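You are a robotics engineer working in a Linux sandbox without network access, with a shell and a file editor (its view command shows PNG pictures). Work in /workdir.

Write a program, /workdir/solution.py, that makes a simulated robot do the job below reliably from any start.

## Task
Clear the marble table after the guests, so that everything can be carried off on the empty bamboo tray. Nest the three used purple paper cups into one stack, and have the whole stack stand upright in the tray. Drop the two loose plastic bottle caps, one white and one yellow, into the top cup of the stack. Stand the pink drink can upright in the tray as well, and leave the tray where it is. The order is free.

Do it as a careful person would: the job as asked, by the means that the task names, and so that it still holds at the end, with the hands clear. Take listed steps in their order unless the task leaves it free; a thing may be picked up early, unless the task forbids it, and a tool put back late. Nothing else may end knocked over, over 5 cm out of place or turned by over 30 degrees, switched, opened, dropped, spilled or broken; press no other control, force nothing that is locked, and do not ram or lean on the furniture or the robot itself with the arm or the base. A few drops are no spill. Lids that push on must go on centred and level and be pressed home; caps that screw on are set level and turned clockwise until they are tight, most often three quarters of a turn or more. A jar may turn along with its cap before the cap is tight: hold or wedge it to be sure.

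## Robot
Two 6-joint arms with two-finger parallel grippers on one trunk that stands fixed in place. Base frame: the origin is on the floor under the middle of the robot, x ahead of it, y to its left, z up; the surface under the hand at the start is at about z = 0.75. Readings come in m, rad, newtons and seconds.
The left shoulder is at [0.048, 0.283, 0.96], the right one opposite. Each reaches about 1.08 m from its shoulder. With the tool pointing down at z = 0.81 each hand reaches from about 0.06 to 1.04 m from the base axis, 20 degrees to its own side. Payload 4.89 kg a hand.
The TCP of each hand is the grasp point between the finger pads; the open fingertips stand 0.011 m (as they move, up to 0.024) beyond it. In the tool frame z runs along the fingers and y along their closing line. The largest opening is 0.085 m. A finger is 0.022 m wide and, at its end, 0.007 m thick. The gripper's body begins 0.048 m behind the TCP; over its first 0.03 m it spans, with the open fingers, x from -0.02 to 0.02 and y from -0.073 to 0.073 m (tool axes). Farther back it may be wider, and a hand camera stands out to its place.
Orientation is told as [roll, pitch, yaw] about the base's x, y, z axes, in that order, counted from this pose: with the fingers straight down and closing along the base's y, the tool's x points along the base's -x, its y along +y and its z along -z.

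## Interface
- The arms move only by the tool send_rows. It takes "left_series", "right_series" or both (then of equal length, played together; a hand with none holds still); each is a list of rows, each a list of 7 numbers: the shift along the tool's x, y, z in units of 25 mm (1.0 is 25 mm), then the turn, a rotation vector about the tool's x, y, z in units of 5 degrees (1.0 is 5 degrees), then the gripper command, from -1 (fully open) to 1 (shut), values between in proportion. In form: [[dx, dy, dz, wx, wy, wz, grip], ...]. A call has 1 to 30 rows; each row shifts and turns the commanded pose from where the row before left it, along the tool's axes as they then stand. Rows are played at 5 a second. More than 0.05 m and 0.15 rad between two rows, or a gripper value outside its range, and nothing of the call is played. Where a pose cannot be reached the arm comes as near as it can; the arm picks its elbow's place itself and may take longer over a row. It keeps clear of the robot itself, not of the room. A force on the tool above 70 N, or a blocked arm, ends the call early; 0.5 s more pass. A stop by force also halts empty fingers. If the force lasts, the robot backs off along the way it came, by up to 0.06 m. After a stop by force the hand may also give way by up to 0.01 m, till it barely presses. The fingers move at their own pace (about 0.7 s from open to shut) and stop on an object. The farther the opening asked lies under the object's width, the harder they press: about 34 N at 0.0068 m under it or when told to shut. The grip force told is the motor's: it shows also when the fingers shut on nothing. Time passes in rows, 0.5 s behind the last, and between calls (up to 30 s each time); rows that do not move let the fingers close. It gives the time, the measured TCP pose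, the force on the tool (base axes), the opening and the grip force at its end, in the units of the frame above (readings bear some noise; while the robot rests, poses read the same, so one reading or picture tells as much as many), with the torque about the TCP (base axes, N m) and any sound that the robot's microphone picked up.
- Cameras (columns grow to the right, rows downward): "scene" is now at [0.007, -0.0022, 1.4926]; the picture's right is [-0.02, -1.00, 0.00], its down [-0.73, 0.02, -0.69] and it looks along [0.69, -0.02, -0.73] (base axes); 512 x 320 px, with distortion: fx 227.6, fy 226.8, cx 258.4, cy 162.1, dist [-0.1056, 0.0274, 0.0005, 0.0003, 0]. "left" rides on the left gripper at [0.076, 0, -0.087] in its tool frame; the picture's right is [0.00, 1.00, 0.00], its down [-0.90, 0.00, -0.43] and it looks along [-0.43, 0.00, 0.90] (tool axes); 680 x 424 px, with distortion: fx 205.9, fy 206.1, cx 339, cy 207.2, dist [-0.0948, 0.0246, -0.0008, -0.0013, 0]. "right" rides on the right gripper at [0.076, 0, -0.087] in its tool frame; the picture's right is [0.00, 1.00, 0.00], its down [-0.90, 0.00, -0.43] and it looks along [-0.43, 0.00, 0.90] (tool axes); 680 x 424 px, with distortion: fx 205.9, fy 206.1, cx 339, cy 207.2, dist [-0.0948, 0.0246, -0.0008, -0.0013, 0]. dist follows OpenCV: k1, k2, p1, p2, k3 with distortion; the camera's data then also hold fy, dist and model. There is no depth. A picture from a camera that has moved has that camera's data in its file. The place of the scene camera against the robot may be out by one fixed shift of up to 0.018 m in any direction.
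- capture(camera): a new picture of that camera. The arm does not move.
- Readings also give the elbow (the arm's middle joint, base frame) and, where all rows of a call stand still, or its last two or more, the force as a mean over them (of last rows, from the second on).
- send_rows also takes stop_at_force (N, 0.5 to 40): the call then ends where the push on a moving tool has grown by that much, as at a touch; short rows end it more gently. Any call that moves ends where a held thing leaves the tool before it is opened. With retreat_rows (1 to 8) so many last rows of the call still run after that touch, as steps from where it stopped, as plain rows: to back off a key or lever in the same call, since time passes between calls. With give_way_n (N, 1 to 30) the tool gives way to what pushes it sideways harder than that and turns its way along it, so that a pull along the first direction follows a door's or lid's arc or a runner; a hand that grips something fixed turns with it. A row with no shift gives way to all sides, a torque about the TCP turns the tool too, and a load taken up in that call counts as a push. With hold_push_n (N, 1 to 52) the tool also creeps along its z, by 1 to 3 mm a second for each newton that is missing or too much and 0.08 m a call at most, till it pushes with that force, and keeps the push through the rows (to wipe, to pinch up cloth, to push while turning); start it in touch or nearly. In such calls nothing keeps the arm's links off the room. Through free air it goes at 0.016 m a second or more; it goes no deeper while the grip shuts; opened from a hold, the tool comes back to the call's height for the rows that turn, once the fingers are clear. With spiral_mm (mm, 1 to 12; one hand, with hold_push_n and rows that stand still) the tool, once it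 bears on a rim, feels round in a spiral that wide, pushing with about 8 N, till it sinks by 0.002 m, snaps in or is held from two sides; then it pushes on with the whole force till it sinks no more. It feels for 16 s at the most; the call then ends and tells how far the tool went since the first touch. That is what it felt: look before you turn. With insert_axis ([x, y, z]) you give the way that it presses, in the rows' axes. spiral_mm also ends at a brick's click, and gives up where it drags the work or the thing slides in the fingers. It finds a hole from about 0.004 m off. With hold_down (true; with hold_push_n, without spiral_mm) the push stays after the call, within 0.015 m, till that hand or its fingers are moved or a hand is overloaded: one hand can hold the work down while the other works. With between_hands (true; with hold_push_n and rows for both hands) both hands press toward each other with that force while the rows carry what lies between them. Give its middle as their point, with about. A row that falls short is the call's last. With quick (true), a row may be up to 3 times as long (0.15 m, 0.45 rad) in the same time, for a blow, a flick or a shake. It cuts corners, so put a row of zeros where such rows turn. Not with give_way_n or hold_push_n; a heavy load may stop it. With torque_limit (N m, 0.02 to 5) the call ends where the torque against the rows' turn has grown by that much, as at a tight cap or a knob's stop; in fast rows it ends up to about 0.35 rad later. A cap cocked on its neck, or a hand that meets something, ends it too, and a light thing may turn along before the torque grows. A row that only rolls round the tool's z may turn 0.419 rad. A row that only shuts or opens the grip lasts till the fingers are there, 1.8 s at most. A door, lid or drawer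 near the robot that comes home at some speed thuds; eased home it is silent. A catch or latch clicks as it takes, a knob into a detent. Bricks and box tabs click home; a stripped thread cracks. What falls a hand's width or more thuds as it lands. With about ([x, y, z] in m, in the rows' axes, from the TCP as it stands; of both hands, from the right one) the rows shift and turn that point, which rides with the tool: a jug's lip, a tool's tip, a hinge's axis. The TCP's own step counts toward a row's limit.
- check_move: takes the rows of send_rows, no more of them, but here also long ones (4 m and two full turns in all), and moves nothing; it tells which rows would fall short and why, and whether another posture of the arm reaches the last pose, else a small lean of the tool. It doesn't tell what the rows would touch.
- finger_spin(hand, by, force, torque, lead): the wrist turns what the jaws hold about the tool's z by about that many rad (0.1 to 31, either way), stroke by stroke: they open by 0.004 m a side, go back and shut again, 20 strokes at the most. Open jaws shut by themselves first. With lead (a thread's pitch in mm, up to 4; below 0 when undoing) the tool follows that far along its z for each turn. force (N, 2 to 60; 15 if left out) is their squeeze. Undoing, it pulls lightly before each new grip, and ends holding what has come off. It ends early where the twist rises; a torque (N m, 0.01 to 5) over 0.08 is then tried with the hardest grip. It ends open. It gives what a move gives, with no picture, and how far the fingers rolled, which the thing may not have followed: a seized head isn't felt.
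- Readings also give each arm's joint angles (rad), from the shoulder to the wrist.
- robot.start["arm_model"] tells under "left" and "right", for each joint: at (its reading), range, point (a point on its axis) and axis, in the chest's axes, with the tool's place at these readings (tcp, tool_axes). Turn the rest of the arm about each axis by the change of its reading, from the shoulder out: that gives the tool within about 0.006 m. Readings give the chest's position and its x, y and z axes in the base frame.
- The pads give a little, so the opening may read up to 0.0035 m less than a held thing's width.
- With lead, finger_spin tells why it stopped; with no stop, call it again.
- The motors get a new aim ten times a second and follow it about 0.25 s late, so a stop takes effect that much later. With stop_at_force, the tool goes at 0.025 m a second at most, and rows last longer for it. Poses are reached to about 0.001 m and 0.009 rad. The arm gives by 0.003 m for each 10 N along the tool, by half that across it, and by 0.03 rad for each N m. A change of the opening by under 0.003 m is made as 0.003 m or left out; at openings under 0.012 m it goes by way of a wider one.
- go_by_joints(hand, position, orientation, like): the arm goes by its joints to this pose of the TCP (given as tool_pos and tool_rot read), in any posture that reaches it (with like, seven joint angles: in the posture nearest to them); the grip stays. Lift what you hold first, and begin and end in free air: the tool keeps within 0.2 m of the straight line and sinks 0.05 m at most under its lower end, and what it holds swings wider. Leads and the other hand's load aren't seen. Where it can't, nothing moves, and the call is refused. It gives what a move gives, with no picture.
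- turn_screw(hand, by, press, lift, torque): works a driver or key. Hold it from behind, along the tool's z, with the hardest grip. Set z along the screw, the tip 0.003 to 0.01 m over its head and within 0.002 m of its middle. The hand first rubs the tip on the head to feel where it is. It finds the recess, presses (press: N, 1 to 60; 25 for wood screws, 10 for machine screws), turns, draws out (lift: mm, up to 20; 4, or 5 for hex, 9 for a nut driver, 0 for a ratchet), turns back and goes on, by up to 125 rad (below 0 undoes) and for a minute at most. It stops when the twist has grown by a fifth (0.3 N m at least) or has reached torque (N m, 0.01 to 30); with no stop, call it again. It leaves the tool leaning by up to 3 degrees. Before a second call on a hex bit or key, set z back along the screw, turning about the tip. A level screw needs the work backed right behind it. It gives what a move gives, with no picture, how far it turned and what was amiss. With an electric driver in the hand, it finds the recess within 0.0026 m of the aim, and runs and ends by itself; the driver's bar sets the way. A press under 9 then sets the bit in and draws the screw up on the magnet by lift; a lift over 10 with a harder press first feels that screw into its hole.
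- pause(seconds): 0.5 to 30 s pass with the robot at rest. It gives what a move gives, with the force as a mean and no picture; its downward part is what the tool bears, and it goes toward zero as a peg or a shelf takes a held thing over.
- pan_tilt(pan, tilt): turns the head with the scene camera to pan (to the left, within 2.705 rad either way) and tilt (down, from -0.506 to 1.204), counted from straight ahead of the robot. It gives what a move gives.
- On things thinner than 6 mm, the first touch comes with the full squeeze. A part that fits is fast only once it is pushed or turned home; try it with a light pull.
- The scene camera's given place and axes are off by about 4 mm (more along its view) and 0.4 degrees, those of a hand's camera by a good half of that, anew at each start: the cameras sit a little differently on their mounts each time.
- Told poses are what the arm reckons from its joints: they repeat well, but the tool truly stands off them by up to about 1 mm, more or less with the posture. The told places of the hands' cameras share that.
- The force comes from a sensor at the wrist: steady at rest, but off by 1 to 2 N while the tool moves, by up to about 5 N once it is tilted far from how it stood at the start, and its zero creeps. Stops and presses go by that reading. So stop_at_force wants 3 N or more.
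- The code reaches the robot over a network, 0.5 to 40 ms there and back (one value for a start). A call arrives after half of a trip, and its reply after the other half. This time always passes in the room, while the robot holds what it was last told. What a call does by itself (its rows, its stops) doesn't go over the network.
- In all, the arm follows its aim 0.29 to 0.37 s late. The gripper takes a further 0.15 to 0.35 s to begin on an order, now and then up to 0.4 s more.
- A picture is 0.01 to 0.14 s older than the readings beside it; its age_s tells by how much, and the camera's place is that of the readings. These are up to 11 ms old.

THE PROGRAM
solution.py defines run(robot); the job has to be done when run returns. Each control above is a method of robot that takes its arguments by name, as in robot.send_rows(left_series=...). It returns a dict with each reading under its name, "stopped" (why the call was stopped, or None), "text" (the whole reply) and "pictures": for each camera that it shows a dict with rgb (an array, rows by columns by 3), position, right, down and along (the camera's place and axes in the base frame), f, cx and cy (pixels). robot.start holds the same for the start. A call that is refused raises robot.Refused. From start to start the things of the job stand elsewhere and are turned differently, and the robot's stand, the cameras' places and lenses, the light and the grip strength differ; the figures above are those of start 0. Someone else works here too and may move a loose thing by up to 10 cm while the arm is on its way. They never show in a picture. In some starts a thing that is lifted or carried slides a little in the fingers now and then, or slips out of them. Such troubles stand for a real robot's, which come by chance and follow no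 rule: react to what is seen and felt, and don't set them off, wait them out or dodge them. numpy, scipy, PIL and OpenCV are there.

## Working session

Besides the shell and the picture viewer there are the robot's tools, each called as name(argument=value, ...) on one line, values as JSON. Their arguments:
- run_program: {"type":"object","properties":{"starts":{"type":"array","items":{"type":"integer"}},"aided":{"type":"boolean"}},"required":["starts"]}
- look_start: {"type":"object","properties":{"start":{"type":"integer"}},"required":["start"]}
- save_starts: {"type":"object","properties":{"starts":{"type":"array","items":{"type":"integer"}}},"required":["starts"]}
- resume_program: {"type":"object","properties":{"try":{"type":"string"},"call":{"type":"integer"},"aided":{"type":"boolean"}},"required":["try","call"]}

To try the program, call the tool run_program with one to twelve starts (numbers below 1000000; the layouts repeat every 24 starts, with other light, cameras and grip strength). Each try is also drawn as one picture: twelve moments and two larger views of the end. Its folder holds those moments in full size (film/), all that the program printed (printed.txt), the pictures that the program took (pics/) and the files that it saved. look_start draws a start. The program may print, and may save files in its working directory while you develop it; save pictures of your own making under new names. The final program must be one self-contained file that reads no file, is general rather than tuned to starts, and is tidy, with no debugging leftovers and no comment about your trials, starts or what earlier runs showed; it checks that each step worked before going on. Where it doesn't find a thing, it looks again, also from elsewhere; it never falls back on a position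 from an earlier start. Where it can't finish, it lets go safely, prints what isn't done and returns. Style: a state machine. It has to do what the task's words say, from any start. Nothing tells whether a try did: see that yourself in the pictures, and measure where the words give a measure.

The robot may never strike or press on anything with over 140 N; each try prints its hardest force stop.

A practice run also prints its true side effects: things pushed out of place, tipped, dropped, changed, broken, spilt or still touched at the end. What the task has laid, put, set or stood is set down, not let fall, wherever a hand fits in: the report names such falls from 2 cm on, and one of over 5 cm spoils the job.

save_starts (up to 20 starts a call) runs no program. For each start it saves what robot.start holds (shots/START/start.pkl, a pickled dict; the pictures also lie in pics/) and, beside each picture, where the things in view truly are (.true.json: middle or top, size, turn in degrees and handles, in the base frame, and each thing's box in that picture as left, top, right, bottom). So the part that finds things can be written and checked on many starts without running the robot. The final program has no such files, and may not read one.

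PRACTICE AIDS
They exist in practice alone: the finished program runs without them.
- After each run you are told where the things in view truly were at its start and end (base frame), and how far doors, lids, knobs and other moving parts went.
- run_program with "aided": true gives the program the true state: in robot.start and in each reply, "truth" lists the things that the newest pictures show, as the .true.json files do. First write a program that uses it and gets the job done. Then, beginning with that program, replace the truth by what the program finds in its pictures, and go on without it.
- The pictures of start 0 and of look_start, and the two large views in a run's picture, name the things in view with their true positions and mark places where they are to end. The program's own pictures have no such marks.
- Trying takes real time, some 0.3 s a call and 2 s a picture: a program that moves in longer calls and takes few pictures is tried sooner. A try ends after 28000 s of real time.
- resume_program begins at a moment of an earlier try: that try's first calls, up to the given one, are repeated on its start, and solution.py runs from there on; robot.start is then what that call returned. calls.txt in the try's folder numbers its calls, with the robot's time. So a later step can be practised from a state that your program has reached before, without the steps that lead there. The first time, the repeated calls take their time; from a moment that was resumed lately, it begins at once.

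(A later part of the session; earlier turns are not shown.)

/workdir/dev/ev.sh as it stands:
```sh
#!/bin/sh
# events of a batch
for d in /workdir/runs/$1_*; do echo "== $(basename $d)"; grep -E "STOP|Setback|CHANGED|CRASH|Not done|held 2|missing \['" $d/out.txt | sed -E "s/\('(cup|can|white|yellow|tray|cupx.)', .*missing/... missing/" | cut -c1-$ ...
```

run_program(starts=[63,64,65,66,67,68,69,70,71,72,73,74], aided=true)

```text
start 63: the program ran to its end; ended at 273 s after 211 calls; force stops 0; side effects: none; picture: runs/019_start63/film.png
truly, at the start (base frame, m): used paper cup middle [0.65, -0.013, 0.827], turned 89.0 degrees; cup near top [0.785, -0.113, 0.759], turned 98.0 degrees; used paper cup middle [0.742, -0.287, 0.827], turned 94.0 degrees; used paper cup middle [0.785, -0.113, 0.827], turned 98.0 degrees; bamboo tray top [1.045, 0.122, 0.756], turned -120.0 degrees; lid middle [0.59, -0.346, 0.757], turned -90.0 degrees; cup right top [0.742, -0.287, 0.759], turned 94.0 degrees; lid middle [0.61, 0.094, 0.757], turned -90.0 degrees; drink can middle [0.751, 0.259, 0.807], turned 73.0 degrees
truly, at the end (base frame, m): used paper cup middle [1.054, 0.197, 0.847], turned 76.0 degrees; cup near top [1.054, 0.197, 0.765], turned 112.0 degrees; used paper cup middle [1.054, 0.197, 0.865], turned 157.0 degrees; cup far top [1.054, 0.197, 0.778], turned 76.0 degrees; used paper cup middle [1.054, 0.197, 0.833], turned 112.0 degrees; bamboo tray top [1.045, 0.122, 0.756], turned -120.0 degrees; cup right top [1.054, 0.197, 0.797], turned 157.0 degrees; drink can middle [0.982, 0.077, 0.813], turned 43.0 degrees
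['Done.']

start 64: the program ran to its end; ended at 404 s after 316 calls; force stops 0; side effects: none; picture: runs/019_start64/film.png
truly, at the start (base frame, m): used paper cup middle [0.643, 0.185, 0.827], turned -130.0 degrees; used paper cup middle [0.683, -0.23, 0.827], turned 52.0 degrees; cup far top [0.643, 0.185, 0.759], turned -130.0 degrees; used paper cup middle [0.57, -0.053, 0.827], turned -137.0 degrees; bamboo tray top [1.05, 0.208, 0.756], turned -95.0 degrees; lid middle [0.494, -0.25, 0.757], turned -90.0 degrees; cup right top [0.683, -0.23, 0.759], turned 52.0 degrees; lid middle [0.514, 0.19, 0.757], turned -90.0 degrees; drink can middle [0.645, 0.43, 0.807], turned -83.0 degrees
truly, at the end (base frame, m): used paper cup middle [1.017, 0.153, 0.851], turned -109.0 degrees; cup near top [1.017, 0.153, 0.765], turned -114.0 degrees; used paper cup middle [1.017, 0.153, 0.864], turned 106.0 degrees; cup far top [1.017, 0.153, 0.782], turned -109.0 degrees; used paper cup middle [1.017, 0.153, 0.833], turned -114.0 degrees; bamboo tray top [1.05, 0.208, 0.756], turned -94.0 degrees; cup right top [1.017, 0.153, 0.795], turned 106.0 degrees; drink can middle [1.024, 0.282, 0.813], turned -132.0 degrees
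['Setback: the cup has slid toward the fingertips', 'Setback: the cup has slid toward the fingertips', 'Setback: the cup slipped out of the fingers', 'Done.']

start 65: the program ran to its end; ended at 297 s after 225 calls; force stops 0; side effects: none; picture: runs/019_start65/film.png
truly, at the start (base frame, m): used paper cup middle [0.655, 0.171, 0.827], turned -36.0 degrees; used paper cup middle [0.593, -0.225, 0.827], turned -20.0 degrees; cup far top [0.655, 0.171, 0.759], turned -36.0 degrees; used paper cup middle [0.607, -0.067, 0.827], turned -123.0 degrees; bamboo tray top [0.967, 0.053, 0.756], turned -180.0 degrees; lid middle [0.486, -0.3, 0.757], turned -90.0 degrees; cup right top [0.593, -0.225, 0.759], turned -20.0 degrees; lid middle [0.506, 0.14, 0.757], turned -90.0 degrees; drink can middle [0.553, 0.318, 0.807], turned 88.0 degrees
truly, at the end (base frame, m): used paper cup middle [0.893, 0.023, 0.851], turned -58.0 degrees; cup near top [0.893, 0.023, 0.765], turned -138.0 degrees; used paper cup middle [0.893, 0.023, 0.866], turned -39.0 degrees; cup far top [0.893, 0.023, 0.783], turned -58.0 degrees; used paper cup middle [0.893, 0.023, 0.833], turned -138.0 degrees; bamboo tray top [0.967, 0.053, 0.756], turned -180.0 degrees; cup right top [0.893, 0.023, 0.797], turned -39.0 degrees; drink can middle [0.974, 0.085, 0.813], turned 14.0 degrees
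['Setback: the fingers did not close on the cup', 'Done.']

start 66: the program ran to its end; ended at 346 s after 266 calls; force stops 0; side effects: none; picture: runs/019_start66/film.png
truly, at the start (base frame, m): used paper cup middle [0.608, 0.236, 0.827], turned 146.0 degrees; used paper cup middle [0.723, -0.342, 0.827], turned 102.0 degrees; cup far top [0.608, 0.236, 0.759], turned 146.0 degrees; used paper cup middle [0.597, -0.017, 0.827], turned 93.0 degrees; bamboo tray top [1.008, 0.223, 0.756], turned 36.0 degrees; lid middle [0.59, -0.317, 0.757], turned -90.0 degrees; cup right top [0.723, -0.342, 0.759], turned 102.0 degrees; lid middle [0.61, 0.123, 0.757], turned -90.0 degrees; drink can middle [0.562, 0.47, 0.807], turned 116.0 degrees
truly, at the end (base frame, m): used paper cup middle [0.961, 0.157, 0.847], turned -159.0 degrees; cup near top [0.961, 0.157, 0.765], turned 148.0 degrees; used paper cup middle [0.961, 0.157, 0.86], turned -159.0 degrees; cup far top [0.961, 0.157, 0.778], turned -159.0 degrees; used paper cup middle [0.961, 0.157, 0.833], turned 148.0 degrees; bamboo tray top [1.008, 0.223, 0.756], turned 36.0 degrees; cup right top [0.961, 0.157, 0.792], turned -159.0 degrees; drink can middle [0.996, 0.252, 0.813], turned 48.0 degrees
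['Setback: the cup has slid toward the fingertips', 'Setback: the cup is not where it was', 'Done.']

start 67: the program ran to its end; ended at 283 s after 212 calls; force stops 0; side effects: none; picture: runs/019_start67/film.png
truly, at the start (base frame, m): used paper cup middle [0.772, 0.256, 0.827], turned -58.0 degrees; cup near top [0.724, -0.1, 0.759], turned -1.0 degrees; used paper cup middle [0.701, -0.3, 0.827], turned 150.0 degrees; cup far top [0.772, 0.256, 0.759], turned -58.0 degrees; used paper cup middle [0.724, -0.1, 0.827], turned -1.0 degrees; bamboo tray top [1.056, -0.007, 0.756], turned 38.0 degrees; lid middle [0.59, -0.36, 0.757], turned -90.0 degrees; cup right top [0.701, -0.3, 0.759], turned 150.0 degrees; lid middle [0.61, 0.08, 0.757], turned -90.0 degrees; drink can middle [0.711, 0.037, 0.807], turned 17.0 degrees
truly, at the end (base frame, m): used paper cup middle [1.017, -0.075, 0.847], turned -40.0 degrees; cup near top [1.017, -0.075, 0.765], turned 14.0 degrees; used paper cup middle [1.017, -0.075, 0.861], turned -147.0 degrees; cup far top [1.017, -0.075, 0.778], turned -40.0 degrees; used paper cup middle [1.017, -0.075, 0.833], turned 14.0 degrees; bamboo tray top [1.056, -0.007, 0.756], turned 38.0 degrees; cup right top [1.017, -0.075, 0.792], turned -147.0 degrees; drink can middle [1.036, 0.018, 0.813], turned 2.0 degrees
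['Done.']

start 68: the program ran to its end; ended at 300 s after 226 calls; force stops 0; side effects: none; picture: runs/019_start68/film.png
truly, at the start (base frame, m): used paper cup middle [0.763, 0.112, 0.827], turned 135.0 degrees; used paper cup middle [0.673, -0.353, 0.827], turned 110.0 degrees; cup far top [0.763, 0.112, 0.759], turned 135.0 degrees; used paper cup middle [0.659, -0.051, 0.827], turned -178.0 degrees; bamboo tray top [1.028, 0.231, 0.756], turned -35.0 degrees; lid middle [0.549, -0.3, 0.757], turned -90.0 degrees; cup right top [0.673, -0.353, 0.759], turned 110.0 degrees; lid middle [0.569, 0.14, 0.757], turned -90.0 degrees; drink can middle [0.64, 0.482, 0.807], turned 59.0 degrees
truly, at the end (base frame, m): used paper cup middle [0.987, 0.297, 0.851], turned 150.0 degrees; cup near top [0.987, 0.297, 0.765], turned -162.0 degrees; used paper cup middle [0.987, 0.297, 0.864], turned 168.0 degrees; cup far top [0.987, 0.297, 0.783], turned 150.0 degrees; used paper cup middle [0.987, 0.297, 0.833], turned -162.0 degrees; bamboo tray top [1.028, 0.231, 0.756], turned -35.0 degrees; cup right top [0.987, 0.297, 0.796], turned 168.0 degrees; drink can middle [1.018, 0.2, 0.813], turned 14.0 degrees
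['Setback: the cup is not where it was', 'Done.']

start 69: the program ran to its end; ended at 290 s after 220 calls; force stops 0; side effects: none; picture: runs/019_start69/film.png
truly, at the start (base frame, m): used paper cup middle [0.637, 0.086, 0.827], turned -11.0 degrees; cup near top [0.643, -0.121, 0.759], turned -93.0 degrees; used paper cup middle [0.628, -0.347, 0.827], turned 126.0 degrees; used paper cup middle [0.643, -0.121, 0.827], turned -93.0 degrees; bamboo tray top [1.062, 0.284, 0.756], turned -109.0 degrees; lid middle [0.54, -0.239, 0.757], turned -90.0 degrees; cup right top [0.628, -0.347, 0.759], turned 126.0 degrees; lid middle [0.56, 0.201, 0.757], turned -90.0 degrees; drink can middle [0.583, 0.436, 0.807], turned 75.0 degrees
truly, at the end (base frame, m): used paper cup middle [1.056, 0.357, 0.85], turned 15.0 degrees; cup near top [1.056, 0.357, 0.765], turned -78.0 degrees; used paper cup middle [1.056, 0.357, 0.866], turned -179.0 degrees; cup far top [1.056, 0.357, 0.781], turned 15.0 degrees; used paper cup middle [1.056, 0.357, 0.833], turned -78.0 degrees; bamboo tray top [1.062, 0.284, 0.756], turned -109.0 degrees; cup right top [1.056, 0.357, 0.797], turned -179.0 degrees; drink can middle [1.015, 0.228, 0.813], turned 16.0 degrees
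['Done.']

start 70: the program ran to its end; ended at 295 s after 214 calls; force stops 0; side effects: none; picture: runs/019_start70/film.png
truly, at the start (base frame, m): used paper cup middle [0.648, 0.094, 0.827], turned -143.0 degrees; used paper cup middle [0.658, -0.309, 0.827], turned 14.0 degrees; cup far top [0.648, 0.094, 0.759], turned -143.0 degrees; used paper cup middle [0.565, -0.065, 0.827], turned -166.0 degrees; bamboo tray top [0.976, 0.028, 0.756], turned -109.0 degrees; lid middle [0.503, -0.3, 0.757], turned -90.0 degrees; cup right top [0.658, -0.309, 0.759], turned 14.0 degrees; lid middle [0.523, 0.14, 0.757], turned -90.0 degrees; drink can middle [0.709, 0.401, 0.807], turned -28.0 degrees
truly, at the end (base frame, m): used paper cup middle [0.93, -0.012, 0.85], turned -130.0 degrees; cup near top [0.93, -0.012, 0.765], turned -151.0 degrees; used paper cup middle [0.93, -0.012, 0.864], turned 70.0 degrees; cup far top [0.929, -0.012, 0.781], turned -130.0 degrees; used paper cup middle [0.93, -0.012, 0.833], turned -151.0 degrees; bamboo tray top [0.976, 0.028, 0.756], turned -109.0 degrees; cup right top [0.929, -0.012, 0.796], turned 70.0 degrees; drink can middle [0.967, 0.104, 0.813], turned -59.0 degrees
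['Done.']

start 71: the program ran to its end; ended at 307 s after 239 calls; force stops 0; side effects: none; picture: runs/019_start71/film.png
truly, at the start (base frame, m): used paper cup middle [0.718, 0.042, 0.827], turned -98.0 degrees; cup near top [0.738, -0.147, 0.759], turned 20.0 degrees; used paper cup middle [0.582, -0.191, 0.827], turned -170.0 degrees; cup far top [0.718, 0.042, 0.759], turned -98.0 degrees; used paper cup middle [0.738, -0.147, 0.827], turned 20.0 degrees; bamboo tray top [0.945, 0.2, 0.756], turned 8.0 degrees; lid middle [0.541, -0.35, 0.757], turned -90.0 degrees; cup right top [0.582, -0.191, 0.759], turned -170.0 degrees; lid middle [0.561, 0.09, 0.757], turned -90.0 degrees; drink can middle [0.664, 0.192, 0.807], turned 4.0 degrees
truly, at the end (base frame, m): used paper cup middle [0.875, 0.158, 0.847], turned -54.0 degrees; cup near top [0.875, 0.158, 0.765], turned 36.0 degrees; used paper cup middle [0.875, 0.158, 0.865], turned 171.0 degrees; cup far top [0.875, 0.158, 0.778], turned -54.0 degrees; used paper cup middle [0.875, 0.158, 0.833], turned 36.0 degrees; bamboo tray top [0.945, 0.2, 0.756], turned 8.0 degrees; cup right top [0.875, 0.158, 0.797], turned 171.0 degrees; drink can middle [0.937, 0.227, 0.813], turned 5.0 degrees
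['Setback: the cup has slid toward the fingertips', 'Done.']

start 72: the program ran to its end; ended at 281 s after 210 calls; force stops 0; side effects: none; picture: runs/019_start72/film.png
truly, at the start (base frame, m): used paper cup middle [0.681, 0.085, 0.827], turned -107.0 degrees; used paper cup middle [0.644, -0.323, 0.827], turned -50.0 degrees; cup far top [0.681, 0.085, 0.759], turned -107.0 degrees; used paper cup middle [0.564, -0.11, 0.827], turned -110.0 degrees; bamboo tray top [0.971, 0.087, 0.756], turned -34.0 degrees; lid middle [0.54, -0.36, 0.757], turned -90.0 degrees; cup right top [0.644, -0.323, 0.759], turned -50.0 degrees; lid middle [0.56, 0.08, 0.757], turned -90.0 degrees; drink can middle [0.69, 0.204, 0.807], turned 118.0 degrees
truly, at the end (base frame, m): used paper cup middle [0.964, 0.052, 0.847], turned -80.0 degrees; cup near top [0.964, 0.052, 0.765], turned -80.0 degrees; used paper cup middle [0.964, 0.052, 0.86], turned 28.0 degrees; cup far top [0.964, 0.052, 0.778], turned -80.0 degrees; used paper cup middle [0.964, 0.052, 0.833], turned -80.0 degrees; bamboo tray top [0.971, 0.087, 0.756], turned -34.0 degrees; cup right top [0.964, 0.052, 0.791], turned 28.0 degrees; drink can middle [0.932, 0.152, 0.813], turned 119.0 degrees
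['Done.']

start 73: the program ran to its end; ended at 282 s after 220 calls; force stops 0; side effects: none; picture: runs/019_start73/film.png
truly, at the start (base frame, m): used paper cup middle [0.602, 0.078, 0.827], turned 131.0 degrees; cup near top [0.627, -0.102, 0.759], turned -19.0 degrees; used paper cup middle [0.746, -0.27, 0.827], turned -30.0 degrees; cup far top [0.602, 0.078, 0.759], turned 131.0 degrees; used paper cup middle [0.627, -0.102, 0.827], turned -19.0 degrees; bamboo tray top [0.866, 0.21, 0.756], turned 83.0 degrees; lid middle [0.547, -0.25, 0.757], turned -90.0 degrees; cup right top [0.746, -0.27, 0.759], turned -30.0 degrees; lid middle [0.567, 0.19, 0.757], turned -90.0 degrees; drink can middle [0.597, 0.382, 0.807], turned -30.0 degrees
truly, at the end (base frame, m): used paper cup middle [0.828, 0.143, 0.849], turned 114.0 degrees; cup near top [0.828, 0.143, 0.765], turned -33.0 degrees; used paper cup middle [0.828, 0.143, 0.863], turned -48.0 degrees; cup far top [0.828, 0.143, 0.781], turned 114.0 degrees; used paper cup middle [0.828, 0.143, 0.833], turned -33.0 degrees; bamboo tray top [0.866, 0.21, 0.756], turned 83.0 degrees; cup right top [0.828, 0.143, 0.794], turned -48.0 degrees; drink can middle [0.842, 0.283, 0.813], turned -60.0 degrees
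['Setback: the cup is not where it was', 'Done.']

start 74: the program ran to its end; ended at 306 s after 221 calls; force stops 0; side effects: none; picture: runs/019_start74/film.png
truly, at the start (base frame, m): used paper cup middle [0.401, -0.039, 0.827], turned 158.0 degrees; cup near top [0.52, -0.204, 0.759], turned -35.0 degrees; used paper cup middle [0.549, -0.352, 0.827], turned 37.0 degrees; cup far top [0.401, -0.039, 0.759], turned 158.0 degrees; used paper cup middle [0.52, -0.204, 0.827], turned -35.0 degrees; bamboo tray top [0.965, 0.041, 0.756], turned -22.0 degrees; lid middle [0.39, -0.351, 0.757], turned -90.0 degrees; cup right top [0.549, -0.352, 0.759], turned 37.0 degrees; lid middle [0.41, 0.089, 0.757], turned -90.0 degrees; drink can middle [0.36, 0.331, 0.807], turned -52.0 degrees
truly, at the end (base frame, m): used paper cup middle [0.909, 0.097, 0.847], turned 140.0 degrees; cup near top [0.909, 0.097, 0.765], turned -4.0 degrees; used paper cup middle [0.909, 0.097, 0.864], turned 99.0 degrees; cup far top [0.909, 0.097, 0.778], turned 140.0 degrees; used paper cup middle [0.909, 0.097, 0.833], turned -4.0 degrees; bamboo tray top [0.965, 0.041, 0.756], turned -22.0 degrees; cup right top [0.909, 0.097, 0.796], turned 99.0 degrees; drink can middle [0.952, 0.013, 0.813], turned -81.0 degrees
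['Done.']
```

```bash
cd /workdir && ls && ls src dev && cat build.sh && wc -l src/*.py && sh dev/ev.sh 019 160 | head -150
```

```text
build.sh
dev
mont.py
pics
runs
shots
solution.py
src
start0
tools_show.py
v
dev:
base.py
crops.py
data.py
e1.py
e2.py
ed.py
ev.sh
eyes_truth.py
held_data.py
job_draft.py
kplot.py
ksim.py
kwhy.py
lib.py
patches.py
t_a40.py
t_a40b.py
t_appr.py
t_bias.py
t_can.py
t_canfit.py
t_caps.py
t_col.py
t_dims.py
t_f2.py
t_find.py
t_find2.py
t_h2.py
t_h3.py
t_h4.py
t_h5.py
t_h6.py
t_held.py
t_inside.py
t_into.py
t_kin.py
t_lie.py
t_mask.py
t_plan.py
t_v1.py
trace.py
vis.py

src:
10_geometry.py
20_arm.py
30_hand.py
40_plan.py
50_outline.py
55_finding.py
60_job.py
#!/bin/sh
# ./build.sh dev  -> with tracing;  ./build.sh -> final
cd /workdir
if [ "$1" = dev ]; then cat src/*.py dev/trace.py $2 > solution.py; else cat src/*.py > solution.py; fi
python -c "import ast;ast.parse(open('solution.py').read())"
  209 src/10_geometry.py
   98 src/20_arm.py
  108 src/30_hand.py
  357 src/40_plan.py
  358 src/50_outline.py
  194 src/55_finding.py
  414 src/60_job.py
 1738 total
== 019_start63
== 019_start64
      held 2 True 0.93 ('cup', [0.682, -0.239, 0.834], 9)
Setback: the cup has slid toward the fingertips
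      held 2 True 0.91 ('cup', [0.635, -0.181, 0.843], 20)
Setback: the cup has slid toward the fingertips
      held 2 True 0.95 ('cup', [0.635, -0.193, 0.843], 27)
 127.2 #99 check_hold (1.3s) ('cup', [0.635, -0.193, 0.843], 27) gap 0.0060 bite 0.005 err[-0.0, 1.0, 1.0]/27 CHANGED
Setback: the cup slipped out of the fingers
      held 2 True 0.71 ('cup', [0.655, -0.263, 0.868], 85)
      held 2 True 0.72 ('cup', [0.647, -0.244, 0.917], 43)
      held 2 True 0.69 ('cup', [0.649, -0.262, 0.939], 3)
 171.7 #127 check_hold (1.1s) ('cup', [0.649, -0.262, 0.939], 3) gap 0.0624 bite 0.100 err[-5.0, -1.0, 3.0]/1 CHANGED
      held 2 True 0.73 ('cup', [0.656, -0.263, 0.938], 2)
      held 2 True 0.70 ('cup', [0.657, -0.262, 0.851], 1)
      held 2 True 0.72 ('cup', [0.655, -0.264, 0.83], 1)
      held 2 True 0.71 ('can', [1.029, 0.282, 0.853], 5)
      held 2 True 0.77 ('cupx3', [1.016, 0.152, 0.836], 1)
== 019_start65
Setback: the fingers did not close on the cup
== 019_start66
      held 2 True 0.92 ('cup', [0.608, 0.248, 0.832], 10)
Setback: the cup has slid toward the fingertips
      held 2 True 0.93 ('cup', [0.607, 0.245, 0.852], 8)
  56.8 #35 check_hold (1.2s) ('cup', [0.607, 0.245, 0.852], 8) gap 0.0055 bite 0.013 err[0.0, -0.0, -1.0]/8 CHANGED
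Setback: the cup is not where it was
      held 2 True 0.94 ('cup', [0.642, -0.135, 0.88], 1)
 147.6 #108 check_hold (1.1s) ('cup', [0.642, -0.135, 0.88], 1) gap 0.0048 bite 0.031 err[-0.0, -1.0, -1.0]/1 CHANGED
      held 2 True 0.81 ('can', [0.996, 0.252, 0.815], 1)
      held 2 True 0.73 ('cupx3', [0.849, 0.099, 0.88], 0)
      held 2 True 0.72 ('cupx3', [0.962, 0.157, 0.88], 1)
      held 2 True 0.74 ('cupx3', [0.962, 0.157, 0.836], 1)
== 019_start67
== 019_start68
Setback: the cup is not where it was
== 019_start69
== 019_start70
== 019_start71
      held 2 True 0.93 ('cup', [0.583, -0.198, 0.836], 7)
Setback: the cup has slid toward the fingertips
== 019_start72
== 019_start73
Setback: the cup is not where it was
== 019_start74
```

```bash
cd /workdir && cat src/10_geometry.py src/20_arm.py src/30_hand.py
```

```text
import itertools
from dataclasses import dataclass, field, replace

import cv2
import numpy as np
from scipy.spatial.transform import Rotation

HANDS = ("left", "right")
UP = np.array([0.0, 0.0, 1.0])
TOOL_DOWN = np.diag([-1.0, 1.0, -1.0])
FULL_GAP = 0.085

# Sizes of the things, in metres.
TABLE_Z = 0.75
CUP_HEIGHT, CUP_FOOT, CUP_MOUTH, CUP_RIM = 0.155, 0.0295, 0.044, 0.0465
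NEST_PITCH = 0.0155
CAN_HEIGHT, CAN_RADIUS = 0.115, 0.033
CAP_HEIGHT, CAP_RADIUS = 0.015, 0.0205
TRAY_INNER, TRAY_WALL = np.array([0.126, 0.086]), 0.012
TRAY_FLOOR, TRAY_TOP = TABLE_Z + 0.006, TABLE_Z + 0.027


# --------------------------------------------------------------------------- geometry

def unit(v):
    return v / np.maximum(np.linalg.norm(v, axis=-1, keepdims=True), 1e-12)


def dot(a, b):
    return np.sum(a * b, axis=-1)


def cross(a, b):
    return a[..., [1, 2, 0]] * b[..., [2, 0, 1]] - a[..., [2, 0, 1]] * b[..., [1, 2, 0]]


def wrap(angle):
    return (angle + np.pi) % (2 * np.pi) - np.pi


def turn(axis, angle):
    """Rotation matrices about an axis, for one angle or an array of them."""
    vectors = np.asarray(angle, float)[..., None] * np.asarray(axis, float)
    return Rotation.from_rotvec(vectors.reshape(-1, 3)).as_matrix().reshape(vectors.shape + (3,))


def shortest_turn(a, b):
    """The smallest rotation that takes the unit vector a to the unit vector b."""
    normal = np.cross(a, b)
    return turn(unit(normal), np.arctan2(np.linalg.norm(normal), a @ b))


def pose(position=(0, 0, 0), rotation=np.eye(3)):
    """Homogeneous transforms; leading axes broadcast."""
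    position, rotation = np.asarray(position, float), np.asarray(rotation, float)
    out = np.zeros(np.broadcast_shapes(position.shape[:-1], rotation.shape[:-2]) + (4, 4))
    out[..., :3, :3], out[..., :3, 3], out[..., 3, 3] = rotation, position, 1.0
    return out


def shifted(poses, offset):
    return pose(offset) @ poses


def apply(transform, points):
    return points @ np.swapaxes(transform[..., :3, :3], -1, -2) + transform[..., None, :3, 3]


def tool_axes(heading=0.0, pitch=0.0, roll=0.0):
    """Tool pointing down, rolled about its x, pitched forward, then headed round the vertical."""
    return turn(UP, heading) @ turn((0, -1, 0), pitch) @ turn((1, 0, 0), roll) @ TOOL_DOWN


def blend(a, b, shares):
    """Poses on the straight way from a to b."""
    shares = np.asarray(shares, float)[:, None]
    twist = Rotation.from_matrix(b[:3, :3] @ a[:3, :3].T).as_rotvec()
    return pose(a[:3, 3] + shares * (b[:3, 3] - a[:3, 3]),
                Rotation.from_rotvec(shares * twist).as_matrix() @ a[:3, :3])


def separation(a, b):
    """Distance and angle between poses."""
    cosine = (np.sum(a[..., :3, :3] * b[..., :3, :3], axis=(-1, -2)) - 1) / 2
    return np.linalg.norm(a[..., :3, 3] - b[..., :3, 3], axis=-1), np.arccos(np.clip(cosine, -1, 1))


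def trace(corners, step=0.02, angle_step=0.1):
    """Closely spaced poses along straight ways through the corners, the first one included."""
    parts = [corners[0][None]]
    for a, b in zip(corners, corners[1:]):
        distance, angle = separation(a, b)
        count = int(max(distance / step, angle / angle_step)) + 1
        parts.append(blend(a, b, np.arange(1, count + 1) / count))
    return np.concatenate(parts)


def fingertip(gap):
    """How far the fingertips stand beyond the TCP at an opening."""
    return 0.011 + 0.057 * (np.sqrt(1 - (gap / 0.114 - 0.096) ** 2) - 0.760)


# --------------------------------------------------------------------------- things

@dataclass(eq=False)
class Thing:
    """A cup (or nest of cups), the can or a cap: a round body on an axis from its foot."""
    kind: str
    foot: np.ndarray
    axis: np.ndarray = field(default_factory=UP.copy)
    extra: float = 0.0
    colour: str = ""

    @property
    def sort(self):
        return self.colour or self.kind

    @property
    def count(self):
        """Cups in the nest; `extra` is the height that the inner ones add."""
        return 1 + int(self.extra > 0.45 * NEST_PITCH) + int(self.extra > 1.43 * NEST_PITCH)

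    @property
    def height(self):
        return {"cup": CUP_HEIGHT, "can": CAN_HEIGHT, "cap": CAP_HEIGHT}[self.kind] + self.extra

    @property
    def top(self):
        return self.foot + self.height * self.axis

    @property
    def middle(self):
        return self.foot + self.height / 2 * self.axis

    @property
    def upright(self):
        return self.axis[2] > 0.97

    @property
    def lying(self):
        return self.kind != "cap" and self.axis[2] < 0.9

    def radius(self, level):
        if self.kind == "cup":
            return np.interp(level, (0, CUP_HEIGHT), (CUP_FOOT, CUP_RIM))
        return np.full(np.shape(level), CAN_RADIUS if self.kind == "can" else CAP_RADIUS)

    def moved(self, transform):
        return replace(self, foot=apply(transform, self.foot[None])[0], axis=transform[:3, :3] @ self.axis)

    def distance(self, points):
        offsets = points - self.foot
        level = offsets @ self.axis
        aside = np.sqrt(np.maximum(dot(offsets, offsets) - level ** 2, 0)) - self.radius(level)
        return outside(aside, np.maximum(-level, level - self.height))

    def balls(self):
        """Rows of x, y, z, radius that cover the surface."""
        levels = np.linspace(0.004, self.height - 0.004, 2 + int(self.height / 0.04))
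        points = [ring(self.foot + h * self.axis, self.axis, self.radius(h) - 0.003, 10) for h in levels]
        return np.pad(np.concatenate(points), ((0, 0), (0, 1)), constant_values=0.004)


@dataclass(eq=False)
class Tray:
    centre: np.ndarray
    yaw: float

    @property
    def frame(self):
        return pose((*self.centre, 0), turn(UP, self.yaw))

    @property
    def middle(self):
        return np.r_[self.centre, TRAY_FLOOR]

    foot = middle

    def moved(self, transform):
        frame = transform @ self.frame
        return Tray(frame[:2, 3], np.arctan2(frame[1, 0], frame[0, 0]))

    def inside(self, points):
        """How far points are inside the walls, seen from above; negative outside."""
        local = (points[..., :2] - self.centre) @ turn(UP, self.yaw)[:2, :2]
        beyond = np.abs(local) - TRAY_INNER
        return -outside(beyond[..., 0], beyond[..., 1])

    def distance(self, points):
        """Distance to the walls."""
        return outside(np.abs(self.inside(points) + TRAY_WALL / 2) - TRAY_WALL / 2, points[..., 2] - TRAY_TOP)


def outside(a, b):
    """Signed distance to the region where both a and b are negative."""
    return np.hypot(np.maximum(a, 0), np.maximum(b, 0)) + np.minimum(np.maximum(a, b), 0)


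def across(axis):
    """Two unit vectors square to an axis and to each other."""
    first = unit(cross(axis, np.array([0.48, 0.64, 0.6])))
    return first, cross(axis, first)


def ring(centre, axis, radius, count):
    first, second = across(axis)
    angles = np.arange(count)[:, None] * 2 * np.pi / count
    return centre + radius * (np.cos(angles) * first + np.sin(angles) * second)


# --------------------------------------------------------------------------- arm model

def gripper_balls(gap):
    """Rows of x, y, z, radius in the tool frame that cover gripper, camera and the last wrist link."""
    tip, half = fingertip(gap), gap / 2
    balls = [(0, 0, z, 0.046) for z in (-0.265, -0.2, -0.15)]
    balls += [(0, 0, -0.105, 0.042), (0, 0, -0.07, 0.028), (0.045, 0, -0.11, 0.025), (0.078, 0, -0.1, 0.028)]
    for side in (-1, 1):
        balls += [(x, side * (half + 0.004), tip - back, 0.006) for x in (-0.006, 0.006) for back in (0.006, 0.018)]
        balls += [(0, side * (half + 0.010), tip - 0.036, 0.016), (0, side * (half + 0.012), tip - 0.058, 0.021),
                  (0, side * 0.046, -0.078, 0.026)]
    return np.array(balls)


class Arm:
    """Closed-form kinematics of one arm, elbow up.

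    The wrist has two postures. In the plain one the hand works from above. In the flipped one it
    points forward with wrist and camera above it, so that it can grip low from the side.
    """

    def __init__(self, name, start):
        model = start["arm_model"][name]
        used = [0, 1, 3, 4, 5, 6]
        points, axes = np.array(model["point"])[used], np.array(model["axis"])[used]
        self.name = name
        self.side = np.sign(axes[0, 2])
        self.base = points[0] + start["chest position"]
        self.limits = np.array(model["range"])[used]
        self.upper = np.linalg.norm(np.cross(points[2] - points[1], axes[1]))
        self.fore = np.linalg.norm(np.cross(points[3] - points[2], axes[1]))
        self.offset = abs((points[4] - points[0]) @ axes[1])
        self.wrist = abs((points[5] - points[4]) @ axes[4])
        self.hand = abs((np.array(model["tcp"]) - points[4]) @ axes[5])

    def bearing(self, points):
        """Heading of the arm's plane when its wrist is over the points."""
        offsets = points - self.base
        distance = np.maximum(np.hypot(offsets[..., 0], offsets[..., 1]), self.offset)
        return np.arctan2(offsets[..., 1], offsets[..., 0]) - self.side * np.arcsin(self.offset / distance)

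    def plane(self, bearing):
        """The level directions out along the arm's plane and from it toward the robot's middle."""
        out = np.stack([np.cos(bearing), np.sin(bearing), np.zeros_like(bearing)], -1)
        return out, self.side * np.cross(UP, out)

    def upper_balls(self, joints):
        """Balls that cover upper arm and elbow."""
        out, inward = self.plane(self.side * joints[0])
        elbow = self.base + self.upper * (np.sin(joints[1]) * out + np.cos(joints[1]) * UP)
        centres = np.r_[np.linspace(self.base, elbow, 7) + self.offset * inward, [elbow, elbow + 0.06 * inward]]
        return np.c_[centres, np.full(len(centres), 0.075)]

    def solve(self, poses, flipped=False):
        """Joint angles, the reach that is to spare, and balls that cover forearm and wrist."""
        x_axis, z_axis = poses[..., :3, 0], poses[..., :3, 2]
        centre = poses[..., :3, 3] - self.hand * z_axis
        bearing = self.bearing(centre)
        out, inward = self.plane(bearing)
        sign = -1.0 if flipped else 1.0
        swing = sign * np.arccos(np.clip(dot(inward, z_axis), -1, 1))
        lean = np.arctan2(-sign * dot(z_axis, out), -sign * z_axis[..., 2])
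        link = np.cos(lean)[..., None] * out - np.sin(lean)[..., None] * UP
        knuckle = centre - self.wrist * link
        far, high = dot(knuckle - self.base, out), knuckle[..., 2] - self.base[2]
        span = np.hypot(far, high)
        elbow = np.arccos(np.clip((span ** 2 - self.upper ** 2 - self.fore ** 2) / (2 * self.upper * self.fore), -1, 1))
        shoulder = np.arctan2(far, high) - np.arctan2(self.fore * np.sin(elbow), self.upper + self.fore * np.cos(elbow))
        centred = self.limits[3].mean()
        nod = centred + wrap(shoulder + elbow - lean - centred)
        roll = self.side * np.arctan2(dot(np.cross(x_axis, link), z_axis), -dot(link, x_axis))
        joints = np.stack([self.side * bearing, shoulder, elbow, nod, swing, roll], -1)

        elbow_at = self.base + self.upper * (np.sin(shoulder)[..., None] * out + np.cos(shoulder)[..., None] * UP)
        fore_end = knuckle - self.offset * inward
        centres = [elbow_at + share * (fore_end - elbow_at) for share in (0.4, 0.55, 0.7, 0.85)]
        centres += [fore_end - 0.015 * inward, fore_end + 0.06 * inward, knuckle - 0.02 * link, knuckle + 0.04 * link]
        centres = np.stack(centres, -2)
        balls = np.concatenate([centres, np.full(centres.shape[:-1] + (1,), 0.048)], -1)
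        return joints, self.upper + self.fore - span, balls

    def forward(self, joints):
        """Tool poses for joint angles."""
        base, shoulder, elbow, nod, swing, roll = np.moveaxis(joints, -1, 0)
        out, inward = self.plane(self.side * base)

        def in_plane(angle):
            return np.sin(angle)[..., None] * out + np.cos(angle)[..., None] * UP

        lean = shoulder + elbow - nod
        link = in_plane(lean + np.pi / 2)
        z_axis = np.cos(swing)[..., None] * inward - np.sin(swing)[..., None] * in_plane(lean)
        x_axis = -np.cos(roll)[..., None] * link - np.sin(self.side * roll)[..., None] * np.cross(z_axis, link)
        position = (self.base + self.upper * in_plane(shoulder) + self.fore * in_plane(shoulder + elbow)
                    + self.offset * inward + self.wrist * link + self.hand * z_axis)
        return pose(position, np.stack([x_axis, np.cross(z_axis, x_axis), z_axis], -1))


# --------------------------------------------------------------------------- driving the robot

class Setback(Exception):
    """A step did not go as planned; the state machine looks again and carries on from there."""


class Hand:
    """One arm with its gripper. `readings` is shared by both hands and always holds the newest reply."""

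    def __init__(self, robot, name, readings):
        self.robot, self.name, self.readings = robot, name, readings
        self.arm = Arm(name, robot.start)
        self.aim = self.pose
        self.opening = FULL_GAP

    def read(self, key):
        return self.readings[f"{self.name}_{key}"]

    @property
    def pose(self):
        return pose(self.read("tool_pos"), Rotation.from_euler("xyz", self.read("tool_rot")).as_matrix() @ TOOL_DOWN)

    @property
    def joints(self):
        return np.array(self.read("joint angles"))[[0, 1, 3, 4, 5, 6]]

    @property
    def flipped(self):
        return bool(self.joints[4] < 0)

    @property
    def gap(self):
        return self.read("finger_gap")

    @property
    def holding(self):
        """Whether something keeps the fingers apart or, if it gives like a cup's body, pushes back at them."""
        return self.gap > self.opening + 0.003 or (self.opening > 0 and self.read("grasp_force") > 2.0)

    @property
    def balls(self):
        """Rows of x, y, z, radius that cover the arm from shoulder to fingertips."""
        return np.r_[self.arm.upper_balls(self.joints), self.arm.solve(self.pose, self.flipped)[2],
                     place_balls(self.pose, gripper_balls(self.gap))]

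    def send(self, steps, **options):
        """Play relative poses; returns why the robot stopped early, or None."""
        grip = float(np.clip(1 - 2 * self.opening / FULL_GAP, -1, 1))
        for first in range(0, len(steps), 30):
            part = np.array(steps[first:first + 30])
            turns = Rotation.from_matrix(part[:, :3, :3]).as_rotvec(degrees=True)
            rows = np.c_[part[:, :3, 3] / 0.025, turns / 5, np.full(len(part), grip)]
            reply = self.robot.send_rows(**{f"{self.name}_series": rows.tolist()}, **options)
            self.readings.update(reply)
            for step in part:
                self.aim = self.aim @ step
            distance, angle = separation(self.aim, self.pose)
            if reply["stopped"] or distance > 0.015 or angle > 0.1:
                self.aim = self.pose
                return reply["stopped"] or "the arm fell short"
        return None

    def rows_along(self, legs, speed):
        """Relative poses that ease in and out of each leg: a pose to go straight to, or a path."""
        poses = [self.aim]
        for leg in legs:
            path = np.concatenate([poses[-1][None], np.reshape(leg, (-1, 4, 4))])
            distance, angle = separation(path[:-1], path[1:])
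            progress = np.r_[0, np.cumsum(np.maximum(distance / (0.2 * speed), angle / 0.11) + 1e-9)]
            count = int(progress[-1]) + (3 if progress[-1] > 0.5 else 1)
            pace = np.minimum(np.minimum(np.arange(1, count + 1), np.arange(count, 0, -1)), 3)
            for place in np.interp(np.cumsum(pace) / pace.sum() * progress[-1], progress, np.arange(len(path))):
                index = min(int(place), len(path) - 2)
                poses.append(blend(path[index], path[index + 1], [place - index])[0])
        return [np.linalg.inv(a) @ b for a, b in zip(poses, poses[1:])]

    def move(self, *legs, speed=0.18):
        stopped = self.send(self.rows_along(legs, speed))
        if stopped:
            raise Setback(f"the {self.name} arm stopped: {stopped}")

    def feel(self, goal, speed, force=4.0):
        """Creep toward a pose; returns whether something was touched on the way."""
        count = int(separation(self.aim, goal)[0] / (0.2 * speed)) + 1
        poses = blend(self.aim, goal, np.arange(count + 1) / count)
        stopped = self.send([np.linalg.inv(a) @ b for a, b in zip(poses, poses[1:])], stop_at_force=force)
        if stopped and "force" not in stopped:
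            raise Setback(f"the {self.name} arm stopped: {stopped}")
        return bool(stopped)

    def set_gap(self, opening):
        self.opening = opening
        self.send([np.eye(4)])

    def go_by_joints(self, goal, flipped):
        joints = self.arm.solve(goal, flipped)[0]
        angles = Rotation.from_matrix(goal[:3, :3] @ TOOL_DOWN).as_euler("xyz")
        try:
            reply = self.robot.go_by_joints(hand=self.name, position=goal[:3, 3].tolist(), orientation=angles.tolist(),
                                            like=np.insert(joints, 2, 0.0).tolist())
        except self.robot.Refused as refusal:
            raise Setback(f"the {self.name} arm cannot change its posture: {refusal}")
        self.readings.update(reply)
        self.aim = self.pose
        if reply["stopped"] or self.flipped != flipped:
            raise Setback(f"the {self.name} arm did not reach its new posture")
```

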